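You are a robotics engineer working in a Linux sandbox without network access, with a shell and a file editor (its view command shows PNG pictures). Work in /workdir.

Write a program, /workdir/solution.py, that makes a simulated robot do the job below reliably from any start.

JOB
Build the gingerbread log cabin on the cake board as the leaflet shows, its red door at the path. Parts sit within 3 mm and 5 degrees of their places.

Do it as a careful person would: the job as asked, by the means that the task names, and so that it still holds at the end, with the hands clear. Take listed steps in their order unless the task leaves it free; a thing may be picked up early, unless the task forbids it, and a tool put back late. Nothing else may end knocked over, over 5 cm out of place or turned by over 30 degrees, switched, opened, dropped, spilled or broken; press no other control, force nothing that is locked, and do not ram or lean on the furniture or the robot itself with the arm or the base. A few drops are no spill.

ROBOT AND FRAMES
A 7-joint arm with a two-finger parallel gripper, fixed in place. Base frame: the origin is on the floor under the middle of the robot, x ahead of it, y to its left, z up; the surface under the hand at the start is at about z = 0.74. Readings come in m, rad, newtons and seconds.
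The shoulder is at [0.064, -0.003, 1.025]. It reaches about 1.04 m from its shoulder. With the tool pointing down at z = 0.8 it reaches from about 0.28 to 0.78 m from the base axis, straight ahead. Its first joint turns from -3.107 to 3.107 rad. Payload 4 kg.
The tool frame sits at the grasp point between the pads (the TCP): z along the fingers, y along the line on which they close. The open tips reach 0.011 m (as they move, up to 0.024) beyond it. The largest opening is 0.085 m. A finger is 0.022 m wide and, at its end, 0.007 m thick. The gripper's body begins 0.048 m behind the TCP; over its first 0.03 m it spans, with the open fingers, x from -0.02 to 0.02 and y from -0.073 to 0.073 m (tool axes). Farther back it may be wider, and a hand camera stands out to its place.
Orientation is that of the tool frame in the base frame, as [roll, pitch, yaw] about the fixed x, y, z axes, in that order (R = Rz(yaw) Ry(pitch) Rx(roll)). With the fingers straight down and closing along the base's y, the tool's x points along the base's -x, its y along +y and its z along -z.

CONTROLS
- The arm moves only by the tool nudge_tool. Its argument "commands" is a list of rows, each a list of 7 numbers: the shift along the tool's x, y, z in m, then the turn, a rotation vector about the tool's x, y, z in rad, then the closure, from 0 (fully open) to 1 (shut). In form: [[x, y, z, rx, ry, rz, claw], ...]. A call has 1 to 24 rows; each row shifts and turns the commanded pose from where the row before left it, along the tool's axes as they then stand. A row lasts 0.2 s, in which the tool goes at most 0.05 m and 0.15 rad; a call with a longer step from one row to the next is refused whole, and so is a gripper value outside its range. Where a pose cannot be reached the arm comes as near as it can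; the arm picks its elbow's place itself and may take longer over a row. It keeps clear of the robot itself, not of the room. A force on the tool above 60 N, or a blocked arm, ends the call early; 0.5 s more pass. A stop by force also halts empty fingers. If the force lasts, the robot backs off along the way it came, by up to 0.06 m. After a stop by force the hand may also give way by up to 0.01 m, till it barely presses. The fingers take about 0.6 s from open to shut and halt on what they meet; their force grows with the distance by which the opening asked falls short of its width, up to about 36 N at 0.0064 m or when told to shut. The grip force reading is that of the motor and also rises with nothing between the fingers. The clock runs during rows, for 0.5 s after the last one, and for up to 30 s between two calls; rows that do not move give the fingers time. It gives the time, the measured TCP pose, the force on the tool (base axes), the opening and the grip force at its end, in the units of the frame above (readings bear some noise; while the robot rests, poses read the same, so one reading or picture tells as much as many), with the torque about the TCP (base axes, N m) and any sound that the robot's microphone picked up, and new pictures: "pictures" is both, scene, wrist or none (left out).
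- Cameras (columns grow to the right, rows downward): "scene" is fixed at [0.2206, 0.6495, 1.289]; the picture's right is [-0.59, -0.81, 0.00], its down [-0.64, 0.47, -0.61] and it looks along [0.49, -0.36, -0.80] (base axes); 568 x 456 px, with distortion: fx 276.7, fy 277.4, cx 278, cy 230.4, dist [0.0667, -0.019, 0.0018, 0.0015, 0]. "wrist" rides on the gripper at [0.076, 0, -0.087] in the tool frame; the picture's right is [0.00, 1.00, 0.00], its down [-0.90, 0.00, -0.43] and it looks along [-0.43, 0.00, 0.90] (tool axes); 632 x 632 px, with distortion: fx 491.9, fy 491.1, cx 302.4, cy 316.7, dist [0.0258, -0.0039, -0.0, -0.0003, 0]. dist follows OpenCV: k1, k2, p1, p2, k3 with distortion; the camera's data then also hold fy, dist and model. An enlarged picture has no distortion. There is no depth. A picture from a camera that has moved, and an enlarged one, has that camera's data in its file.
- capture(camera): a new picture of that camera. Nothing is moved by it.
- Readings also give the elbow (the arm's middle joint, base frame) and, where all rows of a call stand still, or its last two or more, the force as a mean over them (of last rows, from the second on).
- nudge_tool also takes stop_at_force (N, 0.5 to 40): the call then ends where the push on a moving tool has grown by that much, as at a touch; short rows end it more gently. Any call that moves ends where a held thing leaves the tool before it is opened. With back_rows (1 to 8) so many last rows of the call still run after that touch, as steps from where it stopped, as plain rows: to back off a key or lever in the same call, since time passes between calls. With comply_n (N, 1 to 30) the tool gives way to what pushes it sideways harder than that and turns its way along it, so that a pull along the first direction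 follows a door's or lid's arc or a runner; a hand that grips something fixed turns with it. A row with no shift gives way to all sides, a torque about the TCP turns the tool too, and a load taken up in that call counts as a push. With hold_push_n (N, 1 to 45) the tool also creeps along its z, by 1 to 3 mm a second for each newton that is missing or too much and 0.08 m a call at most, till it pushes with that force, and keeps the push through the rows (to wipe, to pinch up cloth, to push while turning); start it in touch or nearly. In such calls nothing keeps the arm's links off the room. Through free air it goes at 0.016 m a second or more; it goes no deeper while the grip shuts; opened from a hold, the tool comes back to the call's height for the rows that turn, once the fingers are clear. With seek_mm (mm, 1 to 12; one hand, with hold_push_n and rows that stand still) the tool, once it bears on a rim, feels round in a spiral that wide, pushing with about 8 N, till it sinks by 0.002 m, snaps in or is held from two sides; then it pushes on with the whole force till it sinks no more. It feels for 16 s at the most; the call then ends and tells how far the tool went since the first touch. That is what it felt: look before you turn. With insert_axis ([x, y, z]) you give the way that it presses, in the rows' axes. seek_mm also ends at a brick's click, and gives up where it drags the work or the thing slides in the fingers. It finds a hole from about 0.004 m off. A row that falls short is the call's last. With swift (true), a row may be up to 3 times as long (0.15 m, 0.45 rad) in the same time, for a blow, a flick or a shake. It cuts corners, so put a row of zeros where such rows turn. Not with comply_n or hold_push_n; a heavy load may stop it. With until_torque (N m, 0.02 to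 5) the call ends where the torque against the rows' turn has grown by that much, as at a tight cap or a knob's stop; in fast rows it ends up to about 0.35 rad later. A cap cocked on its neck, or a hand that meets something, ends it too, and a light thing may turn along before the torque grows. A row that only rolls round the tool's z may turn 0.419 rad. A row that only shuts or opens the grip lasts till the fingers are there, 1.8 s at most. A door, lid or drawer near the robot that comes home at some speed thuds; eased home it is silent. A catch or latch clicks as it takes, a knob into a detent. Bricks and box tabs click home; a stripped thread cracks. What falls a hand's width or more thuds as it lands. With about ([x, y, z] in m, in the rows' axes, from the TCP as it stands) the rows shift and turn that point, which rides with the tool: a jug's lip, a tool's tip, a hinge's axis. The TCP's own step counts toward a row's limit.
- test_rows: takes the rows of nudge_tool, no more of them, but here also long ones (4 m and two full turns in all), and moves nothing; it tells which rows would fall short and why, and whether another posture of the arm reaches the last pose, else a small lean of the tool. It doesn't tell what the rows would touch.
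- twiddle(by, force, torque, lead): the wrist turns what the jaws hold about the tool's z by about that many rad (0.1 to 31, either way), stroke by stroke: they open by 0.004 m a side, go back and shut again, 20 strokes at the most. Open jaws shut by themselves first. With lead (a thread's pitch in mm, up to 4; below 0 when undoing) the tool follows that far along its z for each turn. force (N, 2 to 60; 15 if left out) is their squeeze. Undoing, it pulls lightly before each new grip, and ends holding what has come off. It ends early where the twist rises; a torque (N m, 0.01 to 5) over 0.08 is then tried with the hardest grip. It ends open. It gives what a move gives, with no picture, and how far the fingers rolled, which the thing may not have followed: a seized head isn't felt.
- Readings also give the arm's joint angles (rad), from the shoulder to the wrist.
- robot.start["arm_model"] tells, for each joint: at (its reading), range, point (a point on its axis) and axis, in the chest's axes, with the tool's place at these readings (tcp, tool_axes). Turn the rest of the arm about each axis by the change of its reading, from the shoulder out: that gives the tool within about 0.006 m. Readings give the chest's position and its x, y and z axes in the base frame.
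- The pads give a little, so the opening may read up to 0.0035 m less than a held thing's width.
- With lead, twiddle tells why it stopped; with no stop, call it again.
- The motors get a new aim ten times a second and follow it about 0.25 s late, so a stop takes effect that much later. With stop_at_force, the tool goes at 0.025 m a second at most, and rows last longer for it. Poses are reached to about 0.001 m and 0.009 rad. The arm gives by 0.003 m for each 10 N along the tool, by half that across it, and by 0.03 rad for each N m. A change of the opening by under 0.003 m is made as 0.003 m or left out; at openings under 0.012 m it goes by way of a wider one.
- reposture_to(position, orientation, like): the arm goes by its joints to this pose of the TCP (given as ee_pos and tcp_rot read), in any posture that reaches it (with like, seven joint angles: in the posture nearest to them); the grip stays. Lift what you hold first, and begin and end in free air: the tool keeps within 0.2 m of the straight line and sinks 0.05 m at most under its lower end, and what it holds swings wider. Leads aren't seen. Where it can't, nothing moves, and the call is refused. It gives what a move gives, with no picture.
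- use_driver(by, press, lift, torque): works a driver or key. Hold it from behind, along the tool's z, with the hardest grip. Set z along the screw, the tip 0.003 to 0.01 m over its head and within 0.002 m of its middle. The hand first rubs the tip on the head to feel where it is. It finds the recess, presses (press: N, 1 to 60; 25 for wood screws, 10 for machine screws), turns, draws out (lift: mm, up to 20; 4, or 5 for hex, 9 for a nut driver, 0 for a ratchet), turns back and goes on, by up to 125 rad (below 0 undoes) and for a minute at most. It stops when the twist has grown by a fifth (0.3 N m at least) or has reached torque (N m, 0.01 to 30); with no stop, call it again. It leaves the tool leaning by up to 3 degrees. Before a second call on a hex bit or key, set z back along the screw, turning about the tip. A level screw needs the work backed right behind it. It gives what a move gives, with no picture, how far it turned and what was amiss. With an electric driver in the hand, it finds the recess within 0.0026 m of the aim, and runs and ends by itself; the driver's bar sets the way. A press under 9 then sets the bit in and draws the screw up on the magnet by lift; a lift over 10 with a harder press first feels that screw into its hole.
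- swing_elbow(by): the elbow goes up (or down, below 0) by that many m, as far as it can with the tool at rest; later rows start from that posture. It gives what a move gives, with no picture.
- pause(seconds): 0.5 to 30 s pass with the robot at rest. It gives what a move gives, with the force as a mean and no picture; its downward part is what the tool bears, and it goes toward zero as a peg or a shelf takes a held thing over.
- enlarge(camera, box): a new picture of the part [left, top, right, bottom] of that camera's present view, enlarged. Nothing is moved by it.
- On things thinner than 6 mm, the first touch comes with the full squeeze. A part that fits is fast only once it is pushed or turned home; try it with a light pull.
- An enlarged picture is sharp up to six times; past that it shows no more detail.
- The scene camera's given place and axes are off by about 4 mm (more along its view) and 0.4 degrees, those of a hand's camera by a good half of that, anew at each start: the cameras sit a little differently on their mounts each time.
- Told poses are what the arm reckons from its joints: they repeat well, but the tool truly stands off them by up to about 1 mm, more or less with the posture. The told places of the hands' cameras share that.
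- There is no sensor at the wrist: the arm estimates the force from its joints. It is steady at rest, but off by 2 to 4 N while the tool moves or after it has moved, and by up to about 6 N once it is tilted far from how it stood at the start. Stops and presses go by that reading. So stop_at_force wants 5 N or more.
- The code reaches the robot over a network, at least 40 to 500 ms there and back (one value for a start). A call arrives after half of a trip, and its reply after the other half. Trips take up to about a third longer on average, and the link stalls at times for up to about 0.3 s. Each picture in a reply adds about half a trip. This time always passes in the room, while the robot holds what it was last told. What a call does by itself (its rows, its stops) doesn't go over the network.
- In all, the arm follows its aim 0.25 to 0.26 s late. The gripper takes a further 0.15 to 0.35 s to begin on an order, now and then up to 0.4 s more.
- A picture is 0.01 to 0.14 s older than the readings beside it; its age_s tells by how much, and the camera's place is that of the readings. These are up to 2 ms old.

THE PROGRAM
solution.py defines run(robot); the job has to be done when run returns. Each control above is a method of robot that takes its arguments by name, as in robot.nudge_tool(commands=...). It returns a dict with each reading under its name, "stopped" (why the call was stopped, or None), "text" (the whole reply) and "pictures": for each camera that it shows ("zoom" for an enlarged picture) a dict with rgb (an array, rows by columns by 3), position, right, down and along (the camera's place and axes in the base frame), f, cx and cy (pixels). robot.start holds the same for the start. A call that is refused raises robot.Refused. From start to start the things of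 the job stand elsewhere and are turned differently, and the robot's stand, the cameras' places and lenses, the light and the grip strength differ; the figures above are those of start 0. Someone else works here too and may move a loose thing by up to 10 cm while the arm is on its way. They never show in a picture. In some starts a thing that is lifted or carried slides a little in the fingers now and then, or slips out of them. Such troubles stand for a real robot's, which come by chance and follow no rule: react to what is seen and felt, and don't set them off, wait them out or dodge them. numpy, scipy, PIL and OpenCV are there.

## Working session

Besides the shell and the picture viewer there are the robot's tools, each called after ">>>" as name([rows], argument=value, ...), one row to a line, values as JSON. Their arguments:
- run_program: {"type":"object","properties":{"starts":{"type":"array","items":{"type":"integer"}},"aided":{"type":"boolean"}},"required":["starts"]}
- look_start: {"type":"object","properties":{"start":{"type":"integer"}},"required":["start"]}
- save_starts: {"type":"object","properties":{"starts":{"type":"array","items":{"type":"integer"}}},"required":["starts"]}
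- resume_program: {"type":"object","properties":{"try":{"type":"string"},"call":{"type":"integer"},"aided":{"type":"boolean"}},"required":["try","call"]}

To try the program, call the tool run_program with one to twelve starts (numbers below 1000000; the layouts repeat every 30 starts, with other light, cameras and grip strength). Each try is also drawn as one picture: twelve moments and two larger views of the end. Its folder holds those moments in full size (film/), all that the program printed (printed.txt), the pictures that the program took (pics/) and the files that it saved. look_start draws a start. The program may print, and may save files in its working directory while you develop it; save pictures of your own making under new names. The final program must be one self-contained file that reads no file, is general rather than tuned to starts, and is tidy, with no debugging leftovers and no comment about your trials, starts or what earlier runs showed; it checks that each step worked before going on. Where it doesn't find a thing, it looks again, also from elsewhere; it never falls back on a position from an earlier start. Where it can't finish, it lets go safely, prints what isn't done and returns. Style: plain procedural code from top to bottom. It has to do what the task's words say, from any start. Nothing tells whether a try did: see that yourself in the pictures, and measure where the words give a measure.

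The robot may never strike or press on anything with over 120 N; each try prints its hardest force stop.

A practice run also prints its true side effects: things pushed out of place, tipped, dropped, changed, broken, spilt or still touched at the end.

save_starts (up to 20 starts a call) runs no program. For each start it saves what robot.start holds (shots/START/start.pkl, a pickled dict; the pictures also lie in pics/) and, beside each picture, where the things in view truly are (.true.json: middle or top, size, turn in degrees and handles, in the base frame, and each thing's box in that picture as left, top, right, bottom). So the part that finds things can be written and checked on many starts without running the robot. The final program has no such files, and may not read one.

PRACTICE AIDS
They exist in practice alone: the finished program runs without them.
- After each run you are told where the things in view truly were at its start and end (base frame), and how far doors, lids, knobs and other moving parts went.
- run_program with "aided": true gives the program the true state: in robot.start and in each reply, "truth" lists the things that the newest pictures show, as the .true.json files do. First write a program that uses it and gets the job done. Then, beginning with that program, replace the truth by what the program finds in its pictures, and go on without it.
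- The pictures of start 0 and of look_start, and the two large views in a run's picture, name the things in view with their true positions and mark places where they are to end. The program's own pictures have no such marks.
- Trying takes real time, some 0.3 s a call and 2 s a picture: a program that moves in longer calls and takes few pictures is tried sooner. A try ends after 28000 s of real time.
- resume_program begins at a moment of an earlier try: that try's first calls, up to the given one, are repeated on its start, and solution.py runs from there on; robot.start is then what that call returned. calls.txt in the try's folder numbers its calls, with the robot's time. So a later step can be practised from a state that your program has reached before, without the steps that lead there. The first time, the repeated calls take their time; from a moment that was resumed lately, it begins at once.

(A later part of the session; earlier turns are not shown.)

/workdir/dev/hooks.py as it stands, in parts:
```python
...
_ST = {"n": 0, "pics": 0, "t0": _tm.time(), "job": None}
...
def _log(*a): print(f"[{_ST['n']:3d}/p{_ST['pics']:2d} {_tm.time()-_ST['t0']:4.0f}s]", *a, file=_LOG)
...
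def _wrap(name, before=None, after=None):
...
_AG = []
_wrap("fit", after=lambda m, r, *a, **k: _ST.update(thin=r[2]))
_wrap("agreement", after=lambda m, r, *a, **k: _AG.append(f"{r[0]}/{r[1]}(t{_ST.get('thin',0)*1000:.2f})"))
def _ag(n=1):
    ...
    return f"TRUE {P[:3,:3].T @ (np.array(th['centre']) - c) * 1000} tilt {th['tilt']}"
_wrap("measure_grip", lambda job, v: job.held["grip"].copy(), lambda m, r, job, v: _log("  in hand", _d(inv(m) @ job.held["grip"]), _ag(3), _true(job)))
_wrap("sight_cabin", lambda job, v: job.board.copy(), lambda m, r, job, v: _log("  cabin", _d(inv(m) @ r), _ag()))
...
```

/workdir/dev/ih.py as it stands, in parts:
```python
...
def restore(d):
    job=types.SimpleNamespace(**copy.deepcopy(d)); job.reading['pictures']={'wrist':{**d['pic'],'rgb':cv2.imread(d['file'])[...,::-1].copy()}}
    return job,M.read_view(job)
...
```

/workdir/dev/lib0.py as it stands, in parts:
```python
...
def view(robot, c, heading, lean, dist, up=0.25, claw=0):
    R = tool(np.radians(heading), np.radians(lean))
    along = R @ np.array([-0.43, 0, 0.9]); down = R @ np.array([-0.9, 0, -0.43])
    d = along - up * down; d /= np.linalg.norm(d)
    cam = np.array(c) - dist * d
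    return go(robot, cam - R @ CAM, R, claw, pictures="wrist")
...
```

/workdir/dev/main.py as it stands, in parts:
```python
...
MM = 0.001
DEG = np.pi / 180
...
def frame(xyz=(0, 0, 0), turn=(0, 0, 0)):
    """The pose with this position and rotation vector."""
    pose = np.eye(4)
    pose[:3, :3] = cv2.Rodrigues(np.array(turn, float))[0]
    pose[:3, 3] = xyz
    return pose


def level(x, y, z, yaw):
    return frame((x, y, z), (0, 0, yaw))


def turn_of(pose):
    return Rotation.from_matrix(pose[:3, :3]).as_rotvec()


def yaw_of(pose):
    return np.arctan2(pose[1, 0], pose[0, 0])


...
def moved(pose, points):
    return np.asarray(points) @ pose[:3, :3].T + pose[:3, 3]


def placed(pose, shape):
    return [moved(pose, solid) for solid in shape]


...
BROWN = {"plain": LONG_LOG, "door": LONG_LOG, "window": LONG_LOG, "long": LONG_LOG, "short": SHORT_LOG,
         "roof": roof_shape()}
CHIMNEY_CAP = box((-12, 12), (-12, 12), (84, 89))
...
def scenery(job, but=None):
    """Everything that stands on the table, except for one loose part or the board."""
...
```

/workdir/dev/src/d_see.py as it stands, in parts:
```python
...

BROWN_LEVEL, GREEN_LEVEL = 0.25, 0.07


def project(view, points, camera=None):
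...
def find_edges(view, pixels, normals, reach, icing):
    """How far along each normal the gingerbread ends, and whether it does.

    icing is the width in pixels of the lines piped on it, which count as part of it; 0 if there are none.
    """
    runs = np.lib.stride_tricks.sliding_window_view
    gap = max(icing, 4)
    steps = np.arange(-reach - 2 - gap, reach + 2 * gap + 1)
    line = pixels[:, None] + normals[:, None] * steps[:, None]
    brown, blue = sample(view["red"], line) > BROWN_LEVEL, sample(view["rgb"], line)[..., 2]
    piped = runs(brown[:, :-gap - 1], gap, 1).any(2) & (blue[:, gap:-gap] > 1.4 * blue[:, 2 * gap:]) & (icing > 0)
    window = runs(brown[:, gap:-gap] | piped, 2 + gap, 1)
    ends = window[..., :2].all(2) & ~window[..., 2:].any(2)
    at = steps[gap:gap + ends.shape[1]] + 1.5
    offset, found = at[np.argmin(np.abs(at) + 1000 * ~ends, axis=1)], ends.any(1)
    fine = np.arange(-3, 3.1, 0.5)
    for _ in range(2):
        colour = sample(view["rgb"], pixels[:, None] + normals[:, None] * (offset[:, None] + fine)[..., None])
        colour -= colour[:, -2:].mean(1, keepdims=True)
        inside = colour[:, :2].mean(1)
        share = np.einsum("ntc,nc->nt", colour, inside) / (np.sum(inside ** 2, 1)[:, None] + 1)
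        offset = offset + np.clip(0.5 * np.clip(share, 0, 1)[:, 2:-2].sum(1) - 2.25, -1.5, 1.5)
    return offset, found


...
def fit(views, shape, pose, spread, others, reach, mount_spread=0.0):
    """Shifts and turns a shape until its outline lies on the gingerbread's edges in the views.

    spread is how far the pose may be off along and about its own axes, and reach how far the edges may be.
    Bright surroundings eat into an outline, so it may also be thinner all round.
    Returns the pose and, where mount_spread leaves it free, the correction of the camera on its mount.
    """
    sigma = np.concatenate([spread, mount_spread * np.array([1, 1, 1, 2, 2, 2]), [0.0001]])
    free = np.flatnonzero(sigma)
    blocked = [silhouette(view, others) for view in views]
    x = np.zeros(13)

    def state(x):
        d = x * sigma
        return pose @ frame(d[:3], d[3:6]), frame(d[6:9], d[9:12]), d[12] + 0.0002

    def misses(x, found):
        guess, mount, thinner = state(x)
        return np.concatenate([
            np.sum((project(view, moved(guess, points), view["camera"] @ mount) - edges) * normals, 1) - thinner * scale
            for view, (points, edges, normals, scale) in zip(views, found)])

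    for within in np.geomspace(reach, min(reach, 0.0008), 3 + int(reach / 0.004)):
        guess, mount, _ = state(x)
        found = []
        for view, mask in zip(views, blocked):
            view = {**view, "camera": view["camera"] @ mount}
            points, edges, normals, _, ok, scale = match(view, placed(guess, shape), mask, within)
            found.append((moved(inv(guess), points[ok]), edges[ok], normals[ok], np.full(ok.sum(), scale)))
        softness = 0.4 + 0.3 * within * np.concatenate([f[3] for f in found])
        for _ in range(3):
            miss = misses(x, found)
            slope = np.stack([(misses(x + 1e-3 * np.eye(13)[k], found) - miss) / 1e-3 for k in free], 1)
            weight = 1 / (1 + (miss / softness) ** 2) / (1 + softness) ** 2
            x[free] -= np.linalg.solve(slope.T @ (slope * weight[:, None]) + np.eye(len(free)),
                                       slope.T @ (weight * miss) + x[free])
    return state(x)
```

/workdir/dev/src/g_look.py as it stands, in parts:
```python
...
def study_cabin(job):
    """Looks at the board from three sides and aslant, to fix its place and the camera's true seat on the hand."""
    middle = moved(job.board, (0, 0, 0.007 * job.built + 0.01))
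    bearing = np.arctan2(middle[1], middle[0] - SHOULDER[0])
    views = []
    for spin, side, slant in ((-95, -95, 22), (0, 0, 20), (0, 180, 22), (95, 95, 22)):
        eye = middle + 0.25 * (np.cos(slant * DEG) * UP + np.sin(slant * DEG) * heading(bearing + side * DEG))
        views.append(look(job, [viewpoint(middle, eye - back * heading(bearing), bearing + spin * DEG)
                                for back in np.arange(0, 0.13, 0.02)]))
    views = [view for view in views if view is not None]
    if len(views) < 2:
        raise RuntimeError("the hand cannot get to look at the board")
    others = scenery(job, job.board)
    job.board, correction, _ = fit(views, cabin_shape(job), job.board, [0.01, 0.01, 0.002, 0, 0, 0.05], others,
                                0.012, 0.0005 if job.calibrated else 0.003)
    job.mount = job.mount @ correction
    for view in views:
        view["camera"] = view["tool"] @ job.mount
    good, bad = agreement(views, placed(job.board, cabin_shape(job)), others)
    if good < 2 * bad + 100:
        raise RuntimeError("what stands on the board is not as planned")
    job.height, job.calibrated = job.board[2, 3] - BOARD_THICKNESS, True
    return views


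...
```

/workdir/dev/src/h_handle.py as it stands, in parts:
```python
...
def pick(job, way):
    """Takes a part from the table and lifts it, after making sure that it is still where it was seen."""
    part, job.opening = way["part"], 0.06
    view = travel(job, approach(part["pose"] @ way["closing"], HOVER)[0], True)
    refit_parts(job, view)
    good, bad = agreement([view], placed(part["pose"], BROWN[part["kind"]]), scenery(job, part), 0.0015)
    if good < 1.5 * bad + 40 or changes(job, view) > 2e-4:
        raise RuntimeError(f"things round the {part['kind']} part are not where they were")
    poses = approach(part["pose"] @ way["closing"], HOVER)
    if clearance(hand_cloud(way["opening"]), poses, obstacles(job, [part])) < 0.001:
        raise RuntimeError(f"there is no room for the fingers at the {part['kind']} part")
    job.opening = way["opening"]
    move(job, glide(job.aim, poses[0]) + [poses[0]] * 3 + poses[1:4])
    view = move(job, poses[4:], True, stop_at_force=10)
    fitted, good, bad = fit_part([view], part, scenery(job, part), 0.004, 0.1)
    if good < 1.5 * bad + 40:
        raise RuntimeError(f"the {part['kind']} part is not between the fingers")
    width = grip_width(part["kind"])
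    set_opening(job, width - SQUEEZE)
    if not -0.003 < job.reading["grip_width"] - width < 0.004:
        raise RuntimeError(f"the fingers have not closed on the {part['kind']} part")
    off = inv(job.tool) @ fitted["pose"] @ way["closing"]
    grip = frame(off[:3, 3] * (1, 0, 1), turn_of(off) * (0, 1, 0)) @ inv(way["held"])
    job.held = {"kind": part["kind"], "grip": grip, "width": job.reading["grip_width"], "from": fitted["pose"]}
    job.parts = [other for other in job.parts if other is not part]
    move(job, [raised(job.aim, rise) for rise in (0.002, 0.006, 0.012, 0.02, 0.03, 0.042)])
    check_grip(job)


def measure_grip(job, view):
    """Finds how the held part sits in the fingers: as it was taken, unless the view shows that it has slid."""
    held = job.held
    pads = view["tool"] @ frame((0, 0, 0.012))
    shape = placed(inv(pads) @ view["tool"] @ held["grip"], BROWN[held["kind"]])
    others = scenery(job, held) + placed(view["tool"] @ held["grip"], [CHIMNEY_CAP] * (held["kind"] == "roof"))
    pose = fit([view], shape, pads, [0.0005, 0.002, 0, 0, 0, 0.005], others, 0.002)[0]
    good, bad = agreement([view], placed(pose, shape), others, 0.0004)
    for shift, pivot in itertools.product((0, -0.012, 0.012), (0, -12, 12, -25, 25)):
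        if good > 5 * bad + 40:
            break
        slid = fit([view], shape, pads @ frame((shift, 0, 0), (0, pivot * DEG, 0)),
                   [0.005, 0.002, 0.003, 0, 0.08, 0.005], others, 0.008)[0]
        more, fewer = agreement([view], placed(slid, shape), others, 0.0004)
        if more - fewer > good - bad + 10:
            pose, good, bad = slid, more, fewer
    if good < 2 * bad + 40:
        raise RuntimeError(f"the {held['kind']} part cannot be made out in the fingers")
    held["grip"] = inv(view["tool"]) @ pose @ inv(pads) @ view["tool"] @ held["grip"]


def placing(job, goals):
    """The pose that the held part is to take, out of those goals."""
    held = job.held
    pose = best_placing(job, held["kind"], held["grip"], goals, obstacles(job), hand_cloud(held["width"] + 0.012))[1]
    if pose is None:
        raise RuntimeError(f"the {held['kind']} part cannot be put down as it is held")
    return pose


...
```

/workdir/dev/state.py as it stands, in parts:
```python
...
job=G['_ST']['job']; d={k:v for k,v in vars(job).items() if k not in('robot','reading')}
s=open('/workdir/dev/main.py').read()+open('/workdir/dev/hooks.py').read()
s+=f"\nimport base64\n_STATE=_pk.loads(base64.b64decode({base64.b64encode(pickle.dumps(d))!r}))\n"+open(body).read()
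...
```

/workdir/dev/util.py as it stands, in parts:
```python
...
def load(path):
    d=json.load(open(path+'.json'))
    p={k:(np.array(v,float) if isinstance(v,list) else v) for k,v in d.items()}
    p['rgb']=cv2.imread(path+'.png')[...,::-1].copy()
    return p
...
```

```bash
cd /workdir && python3 - <<'EOF'
p='dev/src/d_see.py'; s=open(p).read()
s=s.replace("[:, 2:-2].sum(1) - 2.25, -1.5, 1.5)\n    return offset, found","[:, 2:-2].sum(1) - 2.25, -1.5, 1.5)\n    return offset + EDGE_BLEED, found")
s=s.replace("BROWN_LEVEL, GREEN_LEVEL = 0.25, 0.07\n","BROWN_LEVEL, GREEN_LEVEL = 0.25, 0.07\nEDGE_BLEED = 0.25\n")
s=s.replace("    Bright surroundings eat into an outline, so it may also be thinner all round.\n","")
s=s.replace("np.array([1, 1, 1, 2, 2, 2]), [0.0001]])","np.array([1, 1, 1, 2, 2, 2])])")
s=s.replace("x = np.zeros(13)","x = np.zeros(12)").replace("np.eye(13)","np.eye(12)")
s=s.replace("frame(d[6:9], d[9:12]), d[12] + 0.0002","frame(d[6:9], d[9:])")
s=s.replace("guess, mount, thinner = state(x)","guess, mount = state(x)").replace("guess, mount, _ = state(x)","guess, mount = state(x)")
s=s.replace("* normals, 1) - thinner * scale\n            for view, (points, edges, normals, scale) in","* normals, 1)\n            for view, (points, edges, normals, _) in")
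open(p,'w').write(s)
p='dev/src/g_look.py'; s=open(p).read()
s=s.replace("job.board, correction, _ = fit(","job.board, correction = fit(")
open(p,'w').write(s)
p='dev/src/h_handle.py'; s=open(p).read()
a=s.index("def measure_grip"); b=s.index("def placing")
s=s[:a]+'''def measure_grip(job, view):
    """Finds how the held part sits in the fingers, where it may have slid down or swung since it was taken."""
    held, tool = job.held, view["tool"]
    pads = level(*moved(tool, (0, 0, 0.012)), yaw_of(tool))
    squashed = np.diag([1, 0.995 - 0.0014 * job.reading["finger_force"], 1, 1])
    shape = placed(inv(pads) @ tool @ squashed @ held["taken"], BROWN[held["kind"]])
    others = scenery(job, held) + placed(tool @ held["taken"], [CHIMNEY_CAP] * (held["kind"] == "roof"))
    best = (-np.inf, None, 0, 0)
    for drop, swing, shift in itertools.product((0.002, 0.009), (0, -7, 7, -15, 15), (0, -0.006, 0.006)):
        guess = pads @ frame((shift, 0, -drop), (0, swing * DEG, 0))
        pose = fit([view], shape, guess, [0.001, 0.001, 0.004, 0, 0.012, 0.004], others, 0.004)[0]
        good, bad = agreement([view], placed(pose, shape), others, 0.0006)
        best = max(best, (good - bad - abs(swing) - abs(shift) / MM, pose, good, bad), key=lambda option: option[0])
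        if good > 3 * bad + 40:
            break
    _, pose, good, bad = best
    if good < 1.5 * bad + 30:
        raise RuntimeError(f"the {held['kind']} part cannot be made out in the fingers")
    held["grip"] = inv(tool) @ pose @ inv(pads) @ tool @ held["taken"]


'''+s[b:]
s=s.replace('''"grip": grip, "width"''','''"taken": grip, "grip": grip, "width"''')
open(p,'w').write(s)
p='dev/hooks.py'; s=open(p).read()
s=s.replace('''_wrap("fit", after=lambda m, r, *a, **k: _ST.update(thin=r[2]))\n''','').replace("""(t{_ST.get('thin',0)*1000:.2f})""","")
s=s.replace('''lambda job, v: job.held["grip"].copy(), lambda m, r, job, v: _log("  in hand"''','''lambda job, v: job.held["taken"].copy(), lambda m, r, job, v: _log("  in hand"''')
open(p,'w').write(s)
EOF
cat > dev/t14.py <<'EOF'
from ih import *
np.set_printoptions(precision=1,suppress=True,linewidth=220)
D={d['name']:d for f in sorted(glob.glob('runs/*/measure_grip.pkl')) for d in pickle.load(open(f,'rb'))}
ag=M.agreement; L=[]; E=[]
def agreement(*a,**k):
    r=ag(*a,**k); L.append(f"{r[0]}/{r[1]}"); return r
M.agreement=agreement
for n in D:
    if len(sys.argv)>1 and not any(a in n for a in sys.argv[1:]): continue
    job,v=restore(D[n]); h=job.held; g=h.setdefault('taken',h['grip']).copy(); L.clear()
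    try: M.measure_grip(job,v); e=inv(g)@h['grip']
    except RuntimeError as x: print(n,x,L[:6]); continue
    t=job.reading['truth']; t=t['things'] if isinstance(t,dict) else t
    P=job.tool@h['grip']; c=moved(P,(0,0,0.0445*(h['kind']=='roof'))); th=min(t,key=lambda x:norm(np.array(x['centre'])-c)); d=P[:3,:3].T@(th['centre']-c)*1000
    E.append(d[2])
    if h['kind']=='roof' or len(L)>1 or abs(e[2,3])>0.0012 or abs(d[2])>1.5: print(n[4:],h['kind'],e[:3,3]*1000,turn_of(e)/DEG,' '.join(L[:3]),len(L),'true',d,th['tilt'])
print(np.mean(E),np.std(E))
EOF
python3 dev/t14.py
```

```text
start0/p17 door [0.1 0.2 0. ] [-0.  -0.5  0.1] 133/0 1 true [ 1.4 -0.2  1.6] 1
start0/p21 short [-0.1  0.3 -0. ] [ 0.  -0.2  0.1] 122/0 1 true [ 1.1 -0.2  1.9] 0
start0/p25 short [-0.4  0.2  1.9] [-0.  0. -0.] 161/0 1 true [ 0.9 -0.1 -1. ] 0
start0/p37 roof [-1.6  0.  -8.3] [-0.   0.7  0.1] 183/62 173/74 139/96 30 true [ 0.2 -0.   2.7] 1
start1/p29 window [-0.  -0.1 -3. ] [ 0.  -0.4 -0. ] 136/0 1 true [ 0.5 -0.5  1.1] 0
start1/p37 roof [ 0.5  0.  -7. ] [-0.  0. -0.] 193/37 1 true [ 0.2 -0.1  2.7] 1
start2/p17 door [-0.  -0.3 -3.6] [ 0.  -0.2  0. ] 144/0 1 true [ 0.1 -0.2  1.6] 0
start2/p21 short [-0.1 -0.4 -3.3] [0.  0.  0.1] 129/1 1 true [0.1 0.7 0.7] 1
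start2/p29 window [ 0.  -0.3 -4.2] [-0.  -0.2  0. ] 152/0 1 true [-0.2  0.   0.5] 0
start2/p30 window [-0.5 -0.  -4.2] [-0.  -0.2 -0. ] 154/0 1 true [ 0.7 -0.2  0.6] 0
start2/p31 window [-0.5 -0.  -4.2] [-0.  -0.2 -0. ] 151/0 1 true [ 0.3 -0.1  0.9] 1
start2/p47 roof [-0.4  0.2 -1.6] [-0.   0.2 -0. ] 197/32 1 true [0.8 0.6 2.4] 0
start5/p37 roof [ 0.1 -0.3 -1. ] [-0.   0.1  0.1] 206/65 163/104 156/100 30 true [-0.2  0.6  0.8] 0
start6/p37 roof [-0.7 -0.3 -2.1] [-0.   0.3 -0. ] 195/36 1 true [0.  0.4 1.9] 0
start8/p17 door [-0.2 -0.4 -0.6] [-0.  -0.5 -0.1] 137/0 1 true [ 1.2 -0.5  1.5] 1
start8/p37 roof [-0.  -0.6 -0.1] [ 0.6  0.  -0. ] 147/41 123/67 152/35 3 true [0.9 1.  0.5] 0
0.7517668324408181 0.8300113576155979
```

```bash
cd /workdir; ls dev dev/src runs | head -100; wc -l dev/src/*.py; cat dev/mk.sh dev/hooks.py
```

```text
dev:
a.png
b.png
collect.py
core0.py
hooks.py
ih.py
lay.py
lib0.py
m_scene.png
m_wrist.png
main.py
mk.sh
mont.py
mount0.npy
off.py
par.sh
replay.log
replay.py
roof0.npy
show.sh
slides.py
src
state.py
t1.py
t10.py
t11.py
t12.py
t13.py
t14.py
t15.py
t16.py
t17.py
t2.py
t3.py
t4.py
t5.py
t6.py
t7.py
t8.py
t9.py
util.py
x1.py

dev/src:
a_head.py
b_shapes.py
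c_arm.py
d_see.py
e_survey.py
f_route.py
g_look.py
h_handle.py
i_run.py

runs:
002_start1
003_start0
004_start0
005_start0
006_start0
007_start0
007_start1
007_start2
007_start3
007_start4
007_start5
007_start6
007_start7
007_start8
007_start9
008_start0
009_start0
010_start0
011_start0
012_start0
012_start1
012_start2
012_start5
013_start0
013_start1
013_start2
013_start5
014_start0
014_start1
014_start2
014_start5
014_start6
014_start8
   72 dev/src/a_head.py
   70 dev/src/b_shapes.py
   94 dev/src/c_arm.py
  153 dev/src/d_see.py
  165 dev/src/e_survey.py
  114 dev/src/f_route.py
  158 dev/src/g_look.py
  285 dev/src/h_handle.py
   16 dev/src/i_run.py
 1127 total
cd /workdir; cat dev/src/*.py > dev/main.py; cat dev/main.py dev/hooks.py > solution.py; python3 -m pyflakes dev/main.py 2>/dev/null; python3 -c "import ast;ast.parse(open('/workdir/solution.py').read())"


# ======== development hooks
import pickle as _pk, time as _tm, functools as _ft, traceback as _tb
_LOG = open(globals().get("_LOGNAME", "log.txt"), "w", buffering=1)
_ST = {"n": 0, "pics": 0, "t0": _tm.time(), "job": None}
np.set_printoptions(precision=1, suppress=True, linewidth=200)
def _log(*a): print(f"[{_ST['n']:3d}/p{_ST['pics']:2d} {_tm.time()-_ST['t0']:4.0f}s]", *a, file=_LOG)
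def _d(T): return f"{T[:3,3]*1000}mm {turn_of(T)/DEG}deg"
class _Rec:
    def __init__(s, robot):
        s.r, s.start, s.Refused = robot, robot.start, robot.Refused
        s.f = open("rec.pkl", "wb") if not globals().get("_REPLAY") else None
        s.save("start", {}, robot.start)
    def save(s, name, kw, res):
        if s.f:
            r = dict(res); r["pictures"] = {k: {a: b for a, b in p.items() if a != "rgb"} for k, p in res.get("pictures", {}).items()}
            _pk.dump((name, kw, r), s.f); s.f.flush()
    def __getattr__(s, name):
        def call(**kw):
            res = getattr(s.r, name)(**kw); _ST["n"] += 1; s.save(name, kw, res)
            if "wrist" in res.get("pictures", {}): _ST["pics"] += 1
            if res.get("truth") and _ST["job"] is not None and _ST["job"].held is not None: _ST["truth"] = res["truth"]
            if res.get("stopped"): _log("STOPPED", res["stopped"].split(";")[0].replace("the force on the tool changed by as much as was asked", "force"), res.get("contact_force"), res.get("grip_width"))
            if "sound" in res.get("text", "") or "hear" in res.get("text", ""): _log("SOUND", [l for l in res["text"].splitlines() if "sound" in l or "hear" in l])
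            j = res.get("joint angles")
            if j and (abs(j[2]) > 0.9 or abs(j[4]) > 2.1): _log("joints", j)
            return res
        return call
def _wrap(name, before=None, after=None):
    f = globals().get(name)
    if f is None: return
    @_ft.wraps(f)
    def g(*a, **k):
        m = before(*a, **k) if before else None
        try: r = f(*a, **k)
        except RuntimeError as e:
            if not getattr(e, "_seen", 0): e._seen = 1; _log("RAISED in", name, ":", e)
            raise
        if after: after(m, r, *a, **k)
        return r
    globals()[name] = g
_AG = []
_wrap("agreement", after=lambda m, r, *a, **k: _AG.append(f"{r[0]}/{r[1]}"))
def _ag(n=1):
    s = " ".join(_AG[-n:]); _AG.clear(); return s
def _setjob(job, *a, **k): _ST["job"] = job
_wrap("survey", _setjob, lambda m, r, job, *a: _log("survey built", job.built, "; ".join(f"{p['kind']} {p['pose'][:2,3]*1000} {yaw_of(p['pose'])/DEG:.0f}" + ("" if p['pose'][2,2] > .99 else f" z{p['pose'][2,3]*1000:.0f} up{p['pose'][2,:3]}") for p in job.parts)))
_wrap("study_cabin", after=lambda m, r, job: _log("study", len(r), "views board", _d(job.board), "mount", _d(inv(CAMERA) @ job.mount), _ag()))
def _way(m, w, job):
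    h = w["held"]
    _log("== next", job.built, w["part"]["kind"], "final" if w["final"] else "MOVE", f"cost {w['cost']:.1f} pitch {np.degrees(np.arccos(np.clip(-h[2,2],-1,1)))*np.sign(h[2,0]+1e-9):.0f} skew {turn_of(w['closing']@inv(h))/DEG} open {w['opening']*1000:.0f}")
_wrap("next_move", after=_way)
_wrap("changes", after=lambda m, r, *a: _log(f"  changes {r*1e6:.0f} mm2", _ag()))
_wrap("pick", lambda job, w: w["part"]["pose"].copy(), lambda m, r, job, w: _log("  picked: moved", (job.held["from"]-m)[:3,3]*1000, "off plan", _d(job.held["grip"] @ inv(inv(w["held"]))), "width", job.held["width"], job.reading["grip_width"], "force", job.reading["finger_force"], job.reading["contact_force"], _ag()))
def _true(job):
    t = _ST.pop("truth", None)
    if not t: return ""
    t = t["things"] if isinstance(t, dict) else t
    P = job.tool @ job.held["grip"]; c = moved(P, (0, 0, 0.0445 * (job.held["kind"] == "roof")))
    th = min(t, key=lambda x: norm(np.array(x["centre"]) - c))
    return f"TRUE {P[:3,:3].T @ (np.array(th['centre']) - c) * 1000} tilt {th['tilt']}"
_wrap("measure_grip", lambda job, v: job.held["taken"].copy(), lambda m, r, job, v: _log("  in hand", _d(inv(m) @ job.held["grip"]), _ag(3), _true(job)))
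_wrap("sight_cabin", lambda job, v: job.board.copy(), lambda m, r, job, v: _log("  cabin", _d(inv(m) @ r), _ag()))
_wrap("lower", after=lambda m, r, job, tool, *a: _log(f"  lowered to {r*1000:.1f}", "off", (job.tool - tool)[:2,3]*1000, "force", job.reading["contact_force"], job.reading["joint angles"]))
for _n in ("move", "travel", "seat", "set_down", "sweep_table", "build_on"): _wrap(_n)
_run = run
def run(robot):
    try: _run(_Rec(robot))
    except Exception:
        _log(_tb.format_exc()); raise
    _log("end")
```

```bash
cd /workdir; cat dev/src/a_head.py dev/src/b_shapes.py dev/src/c_arm.py dev/src/d_see.py
```

```text
"""Builds the gingerbread log cabin on the cake board, by the wrist camera and by touch.

Poses are 4 x 4 matrices in the base frame. A shape is a list of convex solids, each an array of corners.
"""
import itertools
import types

import cv2
import numpy as np
from numpy.linalg import inv, norm
from scipy.spatial import ConvexHull
from scipy.spatial.transform import Rotation

MM = 0.001
DEG = np.pi / 180
UP = np.array([0.0, 0.0, 1.0])


# ---------------------------------------------------------------- geometry

def frame(xyz=(0, 0, 0), turn=(0, 0, 0)):
    """The pose with this position and rotation vector."""
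    pose = np.eye(4)
    pose[:3, :3] = cv2.Rodrigues(np.array(turn, float))[0]
    pose[:3, 3] = xyz
    return pose


def level(x, y, z, yaw):
    return frame((x, y, z), (0, 0, yaw))


def turn_of(pose):
    return Rotation.from_matrix(pose[:3, :3]).as_rotvec()


def yaw_of(pose):
    return np.arctan2(pose[1, 0], pose[0, 0])


def wrapped(angle):
    return (angle + np.pi) % (2 * np.pi) - np.pi


def heading(angle):
    return np.array([np.cos(angle), np.sin(angle), 0.0])


def moved(pose, points):
    return np.asarray(points) @ pose[:3, :3].T + pose[:3, 3]


def placed(pose, shape):
    return [moved(pose, solid) for solid in shape]


def box(xs, ys, zs):
    """Corners of a box whose limits are given in mm."""
    return MM * np.array(list(itertools.product(xs, ys, zs)), float)


def prism(xs, section):
    """Corners of a (y, z) section drawn out along x, all given in mm."""
    return MM * np.array([(x, y, z) for x in xs for y, z in section], float)


def rod(x, y, radius, zs):
    """Corners of an upright round rod given in mm."""
    return MM * np.array([(x + radius * np.cos(a), y + radius * np.sin(a), z)
                          for a in np.arange(8) * np.pi / 4 for z in zs])


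# ---------------------------------------------------------------- the things and the hand

def timber(x0, x1, z0, z1, cut0=0.0, cut1=0.0):
    """A length of log with bevelled edges, its corners cut at either end; all in mm."""
    bevel, corners = 0.5, []
    for x, cut, inward in ((x0, cut0, 1), (x1, cut1, -1)):
        for (z, up), side in itertools.product(((z0, 1), (z1, -1)), (-1, 1)):
            for y, dz in ((6.5 - bevel, 0), (6.5, bevel)):
                corners += [(x + inward * cut, side * y, z + up * dz), (x + inward * dz, side * y, z + up * max(cut, dz))]
    return MM * np.unique(corners, axis=0)


def notched_log(half, low=-14):
    """A log along x, notched above and below near both ends."""
    inner, outer = half - 29.3, half - 14.7
    return [timber(-inner, inner, low, 14, 1.5, 1.5), timber(outer, half, low, 14, 1.5, 2),
            timber(-half, -outer, low, 14, 2, 1.5), timber(1 - half, half - 1, max(low, -7), 7)]


def roof_shape():
    """Two slabs, two gables and the chimney, from the middle of the underside, with x along the ridge."""
    slabs = [prism((-72, 72), [(0, 60), (63 * s, 20), (60.3 * s, 16), (0, 54)]) for s in (-1, 1)]
    gables = [prism((x - 6.5, x + 6.5), [(-58, 1), (58, 1), (58, 17), (0, 54), (-58, 17)]) for x in (-50, 50)]
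    return slabs + gables + [box((-11, 11), (-11, 11), (53, 84))]


LONG_LOG, SHORT_LOG = notched_log(72), notched_log(58)
BROWN = {"plain": LONG_LOG, "door": LONG_LOG, "window": LONG_LOG, "long": LONG_LOG, "short": SHORT_LOG,
         "roof": roof_shape()}
CHIMNEY_CAP = box((-12, 12), (-12, 12), (84, 89))
BULK = {kind: [box((-72, 72), (-6.5, 6.5), (-14, 14))] for kind in ("plain", "door", "window", "long")}
BULK["short"] = [box((-58, 58), (-6.5, 6.5), (-14, 14))]
BULK["roof"] = [prism((-72, 72), [(-63, 16), (-63, 21), (0, 61), (63, 21), (63, 16)]),
                box((-57, 57), (-58, 58), (0, 17)), box((-12, 12), (-12, 12), (53, 89))]

# The board's frame is on its icing, with the path toward -y.
BOARD_THICKNESS = 0.012
BOARD = box((-110, 110), (-85, 85), (-12, 0))
SILLS = [solid for x in (-0.05, 0.05) for solid in placed(level(x, 0, 0, np.pi / 2), notched_log(58, 0))]
SWEETS = MM * np.array([(0, -52, 2), (0, -63, 2), (0, -74, 2)])
TREE = np.vstack([rod(89, -64, 13, (0, 12)), rod(89, -64, 2, (36,))])
PLAN = [("plain", level(0, 0.036, 0.014, 0)), ("door", level(0, -0.036, 0.014, 0)),
        ("short", level(-0.05, 0, 0.028, np.pi / 2)), ("short", level(0.05, 0, 0.028, np.pi / 2)),
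        ("window", level(0, 0.036, 0.042, 0)), ("window", level(0, -0.036, 0.042, 0)),
        ("roof", level(0, 0, 0.042, 0))]

# The leaflet's frame is at the middle of its lower front edge, with y toward its back.
LEAFLET = prism((-210, 210), [(0, 0), (115, 0), (80, 296), (60, 296)])


def fingertip(opening):
    """How far the fingertips reach beyond the TCP."""
    return np.sqrt(0.057 ** 2 - (opening / 2 - 0.0055) ** 2) - 0.033


def fingers(opening):
    """The two fingers and their linkages in the tool frame."""
    y, z = opening / 2 / MM, fingertip(opening) / MM
    finger = [(y, z), (y + 7.5, z), (y + 15, z - 20), (y + 15, z - 40), (y, z - 40)]
    linkage = [(y, z - 39), (y + 32, z - 42), (73, -70), (73, -100), (y, -100)]
    return [prism(xs, [(side * a, b) for a, b in section])
            for xs, section in (((-11, 11), finger), ((-20, 20), linkage)) for side in (-1, 1)]


WRIST = [box((-20, 20), (-40, 40), (-48, -78)), rod(0, 0, 46, (-78, -170)),
         rod(0, 0, 50, (-170, -260)), rod(0, 0, 50, (-260, -350)),
         box((58, 102), (-17, 17), (-118, -76)), box((35, 88), (-48, 48), (-178, -132)),
         box((-57, -30), (-18, 18), (-137, -83))]


# ---------------------------------------------------------------- the arm

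SHOULDER = np.array([0.06, 0.0, 1.025])
UPPER_ARM, FOREARM, WRIST_TO_TCP = 0.4208, 0.3144, 0.3095
FULL_STRETCH = 0.727
FULL_OPENING = 0.0853
DOWNWARD = np.diag([1.0, -1.0, -1.0, 1.0])


def posture(pose):
    """Joint angles of the elbow-up posture for a tool pose, and the distance from shoulder to wrist."""
    wrist = pose[:3, 3] - WRIST_TO_TCP * pose[:3, 2] - SHOULDER
    stretch = norm(wrist)
    d = np.clip(stretch, 0.2, UPPER_ARM + FOREARM - 1e-4)
    base = np.arctan2(wrist[1], wrist[0])
    elbow = np.pi - np.arccos((UPPER_ARM ** 2 + FOREARM ** 2 - d ** 2) / (2 * UPPER_ARM * FOREARM))
    shoulder = np.arccos(wrist[2] / stretch) - np.arccos((UPPER_ARM ** 2 + d ** 2 - FOREARM ** 2) / (2 * UPPER_ARM * d))
    m = (inv(frame(turn=(0, 0, base)) @ frame(turn=(0, shoulder + elbow, 0))) @ pose)[:3, :3]
    hand = [-np.arctan2(m[1, 2], m[0, 2]), np.arccos(np.clip(m[2, 2], -1, 1)), np.arctan2(m[2, 1], m[2, 0])]
    return np.array([base, shoulder, 0, elbow, *hand]), stretch


def strain(pose):
    """How near a pose takes the arm to its limits: 0 when at ease, over 1 when out of reach."""
    joints, stretch = posture(pose)
    return max(0, (stretch - FULL_STRETCH + 0.04) / 0.04, (0.40 - stretch) / 0.1, (abs(joints[4]) - 1.4) / 0.6,
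               (0.55 - joints[5]) / 0.3, (joints[5] - 1.75) / 0.23, (abs(joints[6]) - 2.1) / 0.7)


def drawn_in(pose, by=0.0):
    """The pose shifted toward the robot by so much, or by as much more as brings it within reach."""
    wrist = pose[:3, 3] - WRIST_TO_TCP * pose[:3, 2] - SHOULDER
    radius = norm(wrist[:2])
    limit = np.sqrt(max((FULL_STRETCH - 0.002) ** 2 - wrist[2] ** 2, 0.01))
    return frame(-max(by, radius - limit) * np.array([*wrist[:2], 0]) / radius) @ pose


def glide(start, goal, step=0.03):
    """One pose per row from start to goal. The hand spins the way round that its last joint allows."""
    ends = []
    for pose in (start, goal):
        q = Rotation.from_matrix((pose @ DOWNWARD)[:3, :3]).as_quat()
        bearing = posture(pose)[0][0]
        spin = bearing + wrapped(2 * np.arctan2(q[2], q[3]) - bearing)
        ends.append(np.array([*pose[:3, 3], spin, *turn_of(frame(turn=(0, 0, -spin)) @ pose @ DOWNWARD)]))
    change = ends[1] - ends[0]
    count = int(np.ceil(max(norm(change[:3]) / step, (abs(change[3]) + norm(change[4:])) / 0.13, 1e-6)))
    return [level(*p[:4]) @ frame(turn=p[4:]) @ DOWNWARD for p in np.linspace(*ends, count + 1)[1:]]


def tool_pose(reading):
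    return frame(reading["ee_pos"], Rotation.from_euler("xyz", reading["tcp_rot"]).as_rotvec())


def follow(job, poses, picture=False, **options):
    """Runs the tool through the poses, one per row. Returns why it stopped early, or None."""
    poses = list(poses) + [poses[-1]] * (2 if picture else 0)
    claw = float(np.clip(1 - job.opening / FULL_OPENING, 0, 1))
    for first in range(0, len(poses), 24):
        batch = poses[first:first + 24]
        steps = [inv(a) @ b for a, b in zip([job.aim] + batch, batch)]
        rows = [[float(v) for v in (*s[:3, 3], *turn_of(s), claw)] for s in steps]
        wanted = "wrist" if picture and first + 24 >= len(poses) else "none"
        job.reading = job.robot.nudge_tool(commands=rows, pictures=wanted, **options)
        job.tool = tool_pose(job.reading)
        miss = inv(batch[-1]) @ job.tool
        if job.reading["stopped"] or norm(miss[:3, 3]) > 0.008 or norm(turn_of(miss)) > 0.05:
            job.aim = job.tool
            return job.reading["stopped"] or "the arm fell short"
        # The commanded pose cannot be read back: it is tracked, and drawn gently toward the measured one.
        job.aim = batch[-1] @ frame(0.3 * miss[:3, 3], 0.3 * turn_of(miss))
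    return None


def reposture(job, goal):
    """Goes to a pose in free air by the joints, ending elbow-up with the wrist unwound."""
    job.reading = job.robot.reposture_to(position=goal[:3, 3].tolist(), like=posture(goal)[0].tolist(),
                                         orientation=Rotation.from_matrix(goal[:3, :3]).as_euler("xyz").tolist())
    job.aim = job.tool = tool_pose(job.reading)


CAMERA = frame((0.076, 0, -0.087), (0, -25.4 * DEG, 0)) @ frame(turn=(0, 0, np.pi / 2))


def viewpoint(target, eye, spin):
    """The tool pose that has the camera at eye, the target clear above the fingers, and this heading."""
    ray = (target - eye) / norm(target - eye)
    axis = np.cross(-UP, ray)
    lean = frame(turn=axis * np.arccos(np.clip(-ray[2], -1, 1)) / max(norm(axis), 1e-9))
    pose = lean @ frame(turn=(0, 0, spin)) @ frame(turn=(0, -21 * DEG, 0)) @ DOWNWARD
    pose[:3, 3] = eye - pose[:3, :3] @ CAMERA[:3, 3]
    return pose


# ---------------------------------------------------------------- reading pictures

BROWN_LEVEL, GREEN_LEVEL = 0.25, 0.07
EDGE_BLEED = 0.25


def project(view, points, camera=None):
    p = moved(inv(view["camera"] if camera is None else camera), points)
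    return p[..., :2] / np.maximum(p[..., 2:], 0.005) * view["focal"] + view["centre"]


def sample(image, pixels, outside=0):
    """Values of an image at a 2-D array of pixel positions."""
    method = cv2.INTER_NEAREST if image.dtype == np.uint8 else cv2.INTER_LINEAR
    return cv2.remap(image, pixels.astype(np.float32), None, method, borderValue=outside)


def silhouette(view, solids, grow=0):
    mask = np.zeros(view["red"].shape, np.uint8)
    for solid in solids:
        corners = np.round(8 * np.clip(project(view, solid), -3e4, 3e4)).astype(np.int32)
        cv2.fillConvexPoly(mask, cv2.convexHull(corners), 1, shift=3)
    return cv2.dilate(mask, np.ones((2 * grow + 1,) * 2, np.uint8))


def told_mount(reading):
    """The wrist camera's pose in the tool frame, as a reading tells it."""
    picture = reading["pictures"]["wrist"]
    axes = Rotation.from_matrix(np.column_stack([picture["right"], picture["down"], picture["along"]]))
    return inv(tool_pose(reading)) @ frame(picture["position"], axes.as_rotvec())


def read_view(job):
    """The newest wrist picture without its distortion, with its colour measures and its camera."""
    picture = job.reading["pictures"]["wrist"]
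    focal = np.array([picture["f"], picture.get("fy", picture["f"])])
    lens = np.array([[focal[0], 0, picture["cx"]], [0, focal[1], picture["cy"]], [0, 0, 1]])
    rgb = cv2.undistort(np.ascontiguousarray(picture["rgb"]), lens, np.array(picture.get("dist", [0] * 5), float))
    rgb = rgb.astype(np.float32)
    r, g, b = np.log(cv2.GaussianBlur(rgb, (0, 0), 0.8) + 3).transpose(2, 0, 1)
    view = {"rgb": rgb, "red": r - g, "green": g - (r + b) / 2, "focal": focal, "centre": lens[:2, 2],
            "tool": job.tool, "camera": job.tool @ job.mount}
    hidden = silhouette(view, placed(job.tool, fingers(job.reading["grip_width"])), 7 if job.calibrated else 22)
    hidden[:8] = hidden[-8:] = hidden[:, :8] = hidden[:, -8:] = 1
    view["hidden"] = hidden
    return view


def outline(view, solids, blocked):
    """Points along the visible outline of some solids, with their pixels and outward directions."""
    points, normals = [], []
    for solid in solids:
        pixels = project(view, solid)
        ring = cv2.convexHull(pixels.astype(np.float32), returnPoints=False)[:, 0]
        sides = pixels[np.roll(ring, -1)] - pixels[ring]
        lengths = norm(sides, axis=1) + 1e-9
        ends = np.cumsum(lengths)
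        run = np.arange(0, ends[-1], max(3, ends[-1] / 400))
        k = np.searchsorted(ends, run)
        share = ((ends[k] - run) / lengths[k])[:, None]
        points.append(share * solid[ring[k]] + (1 - share) * solid[np.roll(ring, -1)[k]])
        normals.append(sides[k, ::-1] * (1, -1) / lengths[k, None])
    points, normals = np.vstack(points), np.vstack(normals)
    pixels = project(view, points)
    line = pixels[:, None] + normals[:, None] * np.array([-4, 0, 2, 4, 6])[:, None]
    covered = sample(blocked | silhouette(view, solids), line[:, 2:], 1).any(1) | sample(view["hidden"], line, 1).any(1)
    return points[~covered], pixels[~covered], normals[~covered]


def find_edges(view, pixels, normals, reach, icing):
    """How far along each normal the gingerbread ends, and whether it does.

    icing is the width in pixels of the lines piped on it, which count as part of it; 0 if there are none.
    """
    runs = np.lib.stride_tricks.sliding_window_view
    gap = max(icing, 4)
    steps = np.arange(-reach - 2 - gap, reach + 2 * gap + 1)
    line = pixels[:, None] + normals[:, None] * steps[:, None]
    brown, blue = sample(view["red"], line) > BROWN_LEVEL, sample(view["rgb"], line)[..., 2]
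    piped = runs(brown[:, :-gap - 1], gap, 1).any(2) & (blue[:, gap:-gap] > 1.4 * blue[:, 2 * gap:]) & (icing > 0)
    window = runs(brown[:, gap:-gap] | piped, 2 + gap, 1)
    ends = window[..., :2].all(2) & ~window[..., 2:].any(2)
    at = steps[gap:gap + ends.shape[1]] + 1.5
    offset, found = at[np.argmin(np.abs(at) + 1000 * ~ends, axis=1)], ends.any(1)
    fine = np.arange(-3, 3.1, 0.5)
    for _ in range(2):
        colour = sample(view["rgb"], pixels[:, None] + normals[:, None] * (offset[:, None] + fine)[..., None])
        colour -= colour[:, -2:].mean(1, keepdims=True)
        inside = colour[:, :2].mean(1)
        share = np.einsum("ntc,nc->nt", colour, inside) / (np.sum(inside ** 2, 1)[:, None] + 1)
        offset = offset + np.clip(0.5 * np.clip(share, 0, 1)[:, 2:-2].sum(1) - 2.25, -1.5, 1.5)
    return offset + EDGE_BLEED, found


def match(view, solids, blocked, reach):
    """The outline's points, the edges found for them within reach (m), and the pixels to a metre there."""
    points, pixels, normals = outline(view, solids, blocked)
    if len(points) == 0:
        return points, pixels, normals, np.zeros(0), np.zeros(0, bool), 1.0
    scale = view["focal"][0] / np.median(norm(points - view["camera"][:3, 3], axis=1))
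    roofed = max(np.ptp(solid[:, 2]) for solid in solids) > 0.045
    offset, found = find_edges(view, pixels, normals, int(reach * scale) + 2, roofed * int(min(0.004 * scale + 1.5, 24)))
    return points, pixels + normals * offset[:, None], normals, offset, found, scale


def agreement(views, solids, others, tolerance=0.0008):
    """How many points of the solids' outline lie on an edge in the views, and how many do not."""
    good = bad = 0
    for view in views:
        _, _, _, offset, found, scale = match(view, solids, silhouette(view, others), tolerance)
        hits = np.sum(found & (np.abs(offset) < 0.8 + tolerance * scale))
        good, bad = good + hits, bad + len(found) - hits
    return good, bad


def fit(views, shape, pose, spread, others, reach, mount_spread=0.0):
    """Shifts and turns a shape until its outline lies on the gingerbread's edges in the views.

    spread is how far the pose may be off along and about its own axes, and reach how far the edges may be.
    Returns the pose and, where mount_spread leaves it free, the correction of the camera on its mount.
    """
    sigma = np.concatenate([spread, mount_spread * np.array([1, 1, 1, 2, 2, 2])])
    free = np.flatnonzero(sigma)
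    blocked = [silhouette(view, others) for view in views]
    x = np.zeros(12)

    def state(x):
        d = x * sigma
        return pose @ frame(d[:3], d[3:6]), frame(d[6:9], d[9:])

    def misses(x, found):
        guess, mount = state(x)
        return np.concatenate([
            np.sum((project(view, moved(guess, points), view["camera"] @ mount) - edges) * normals, 1)
            for view, (points, edges, normals, _) in zip(views, found)])

    for within in np.geomspace(reach, min(reach, 0.0008), 3 + int(reach / 0.004)):
        guess, mount = state(x)
        found = []
        for view, mask in zip(views, blocked):
            view = {**view, "camera": view["camera"] @ mount}
            points, edges, normals, _, ok, scale = match(view, placed(guess, shape), mask, within)
            found.append((moved(inv(guess), points[ok]), edges[ok], normals[ok], np.full(ok.sum(), scale)))
        softness = 0.4 + 0.3 * within * np.concatenate([f[3] for f in found])
        for _ in range(3):
            miss = misses(x, found)
            slope = np.stack([(misses(x + 1e-3 * np.eye(12)[k], found) - miss) / 1e-3 for k in free], 1)
            weight = 1 / (1 + (miss / softness) ** 2) / (1 + softness) ** 2
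            x[free] -= np.linalg.solve(slope.T @ (slope * weight[:, None]) + np.eye(len(free)),
                                       slope.T @ (weight * miss) + x[free])
    return state(x)
```

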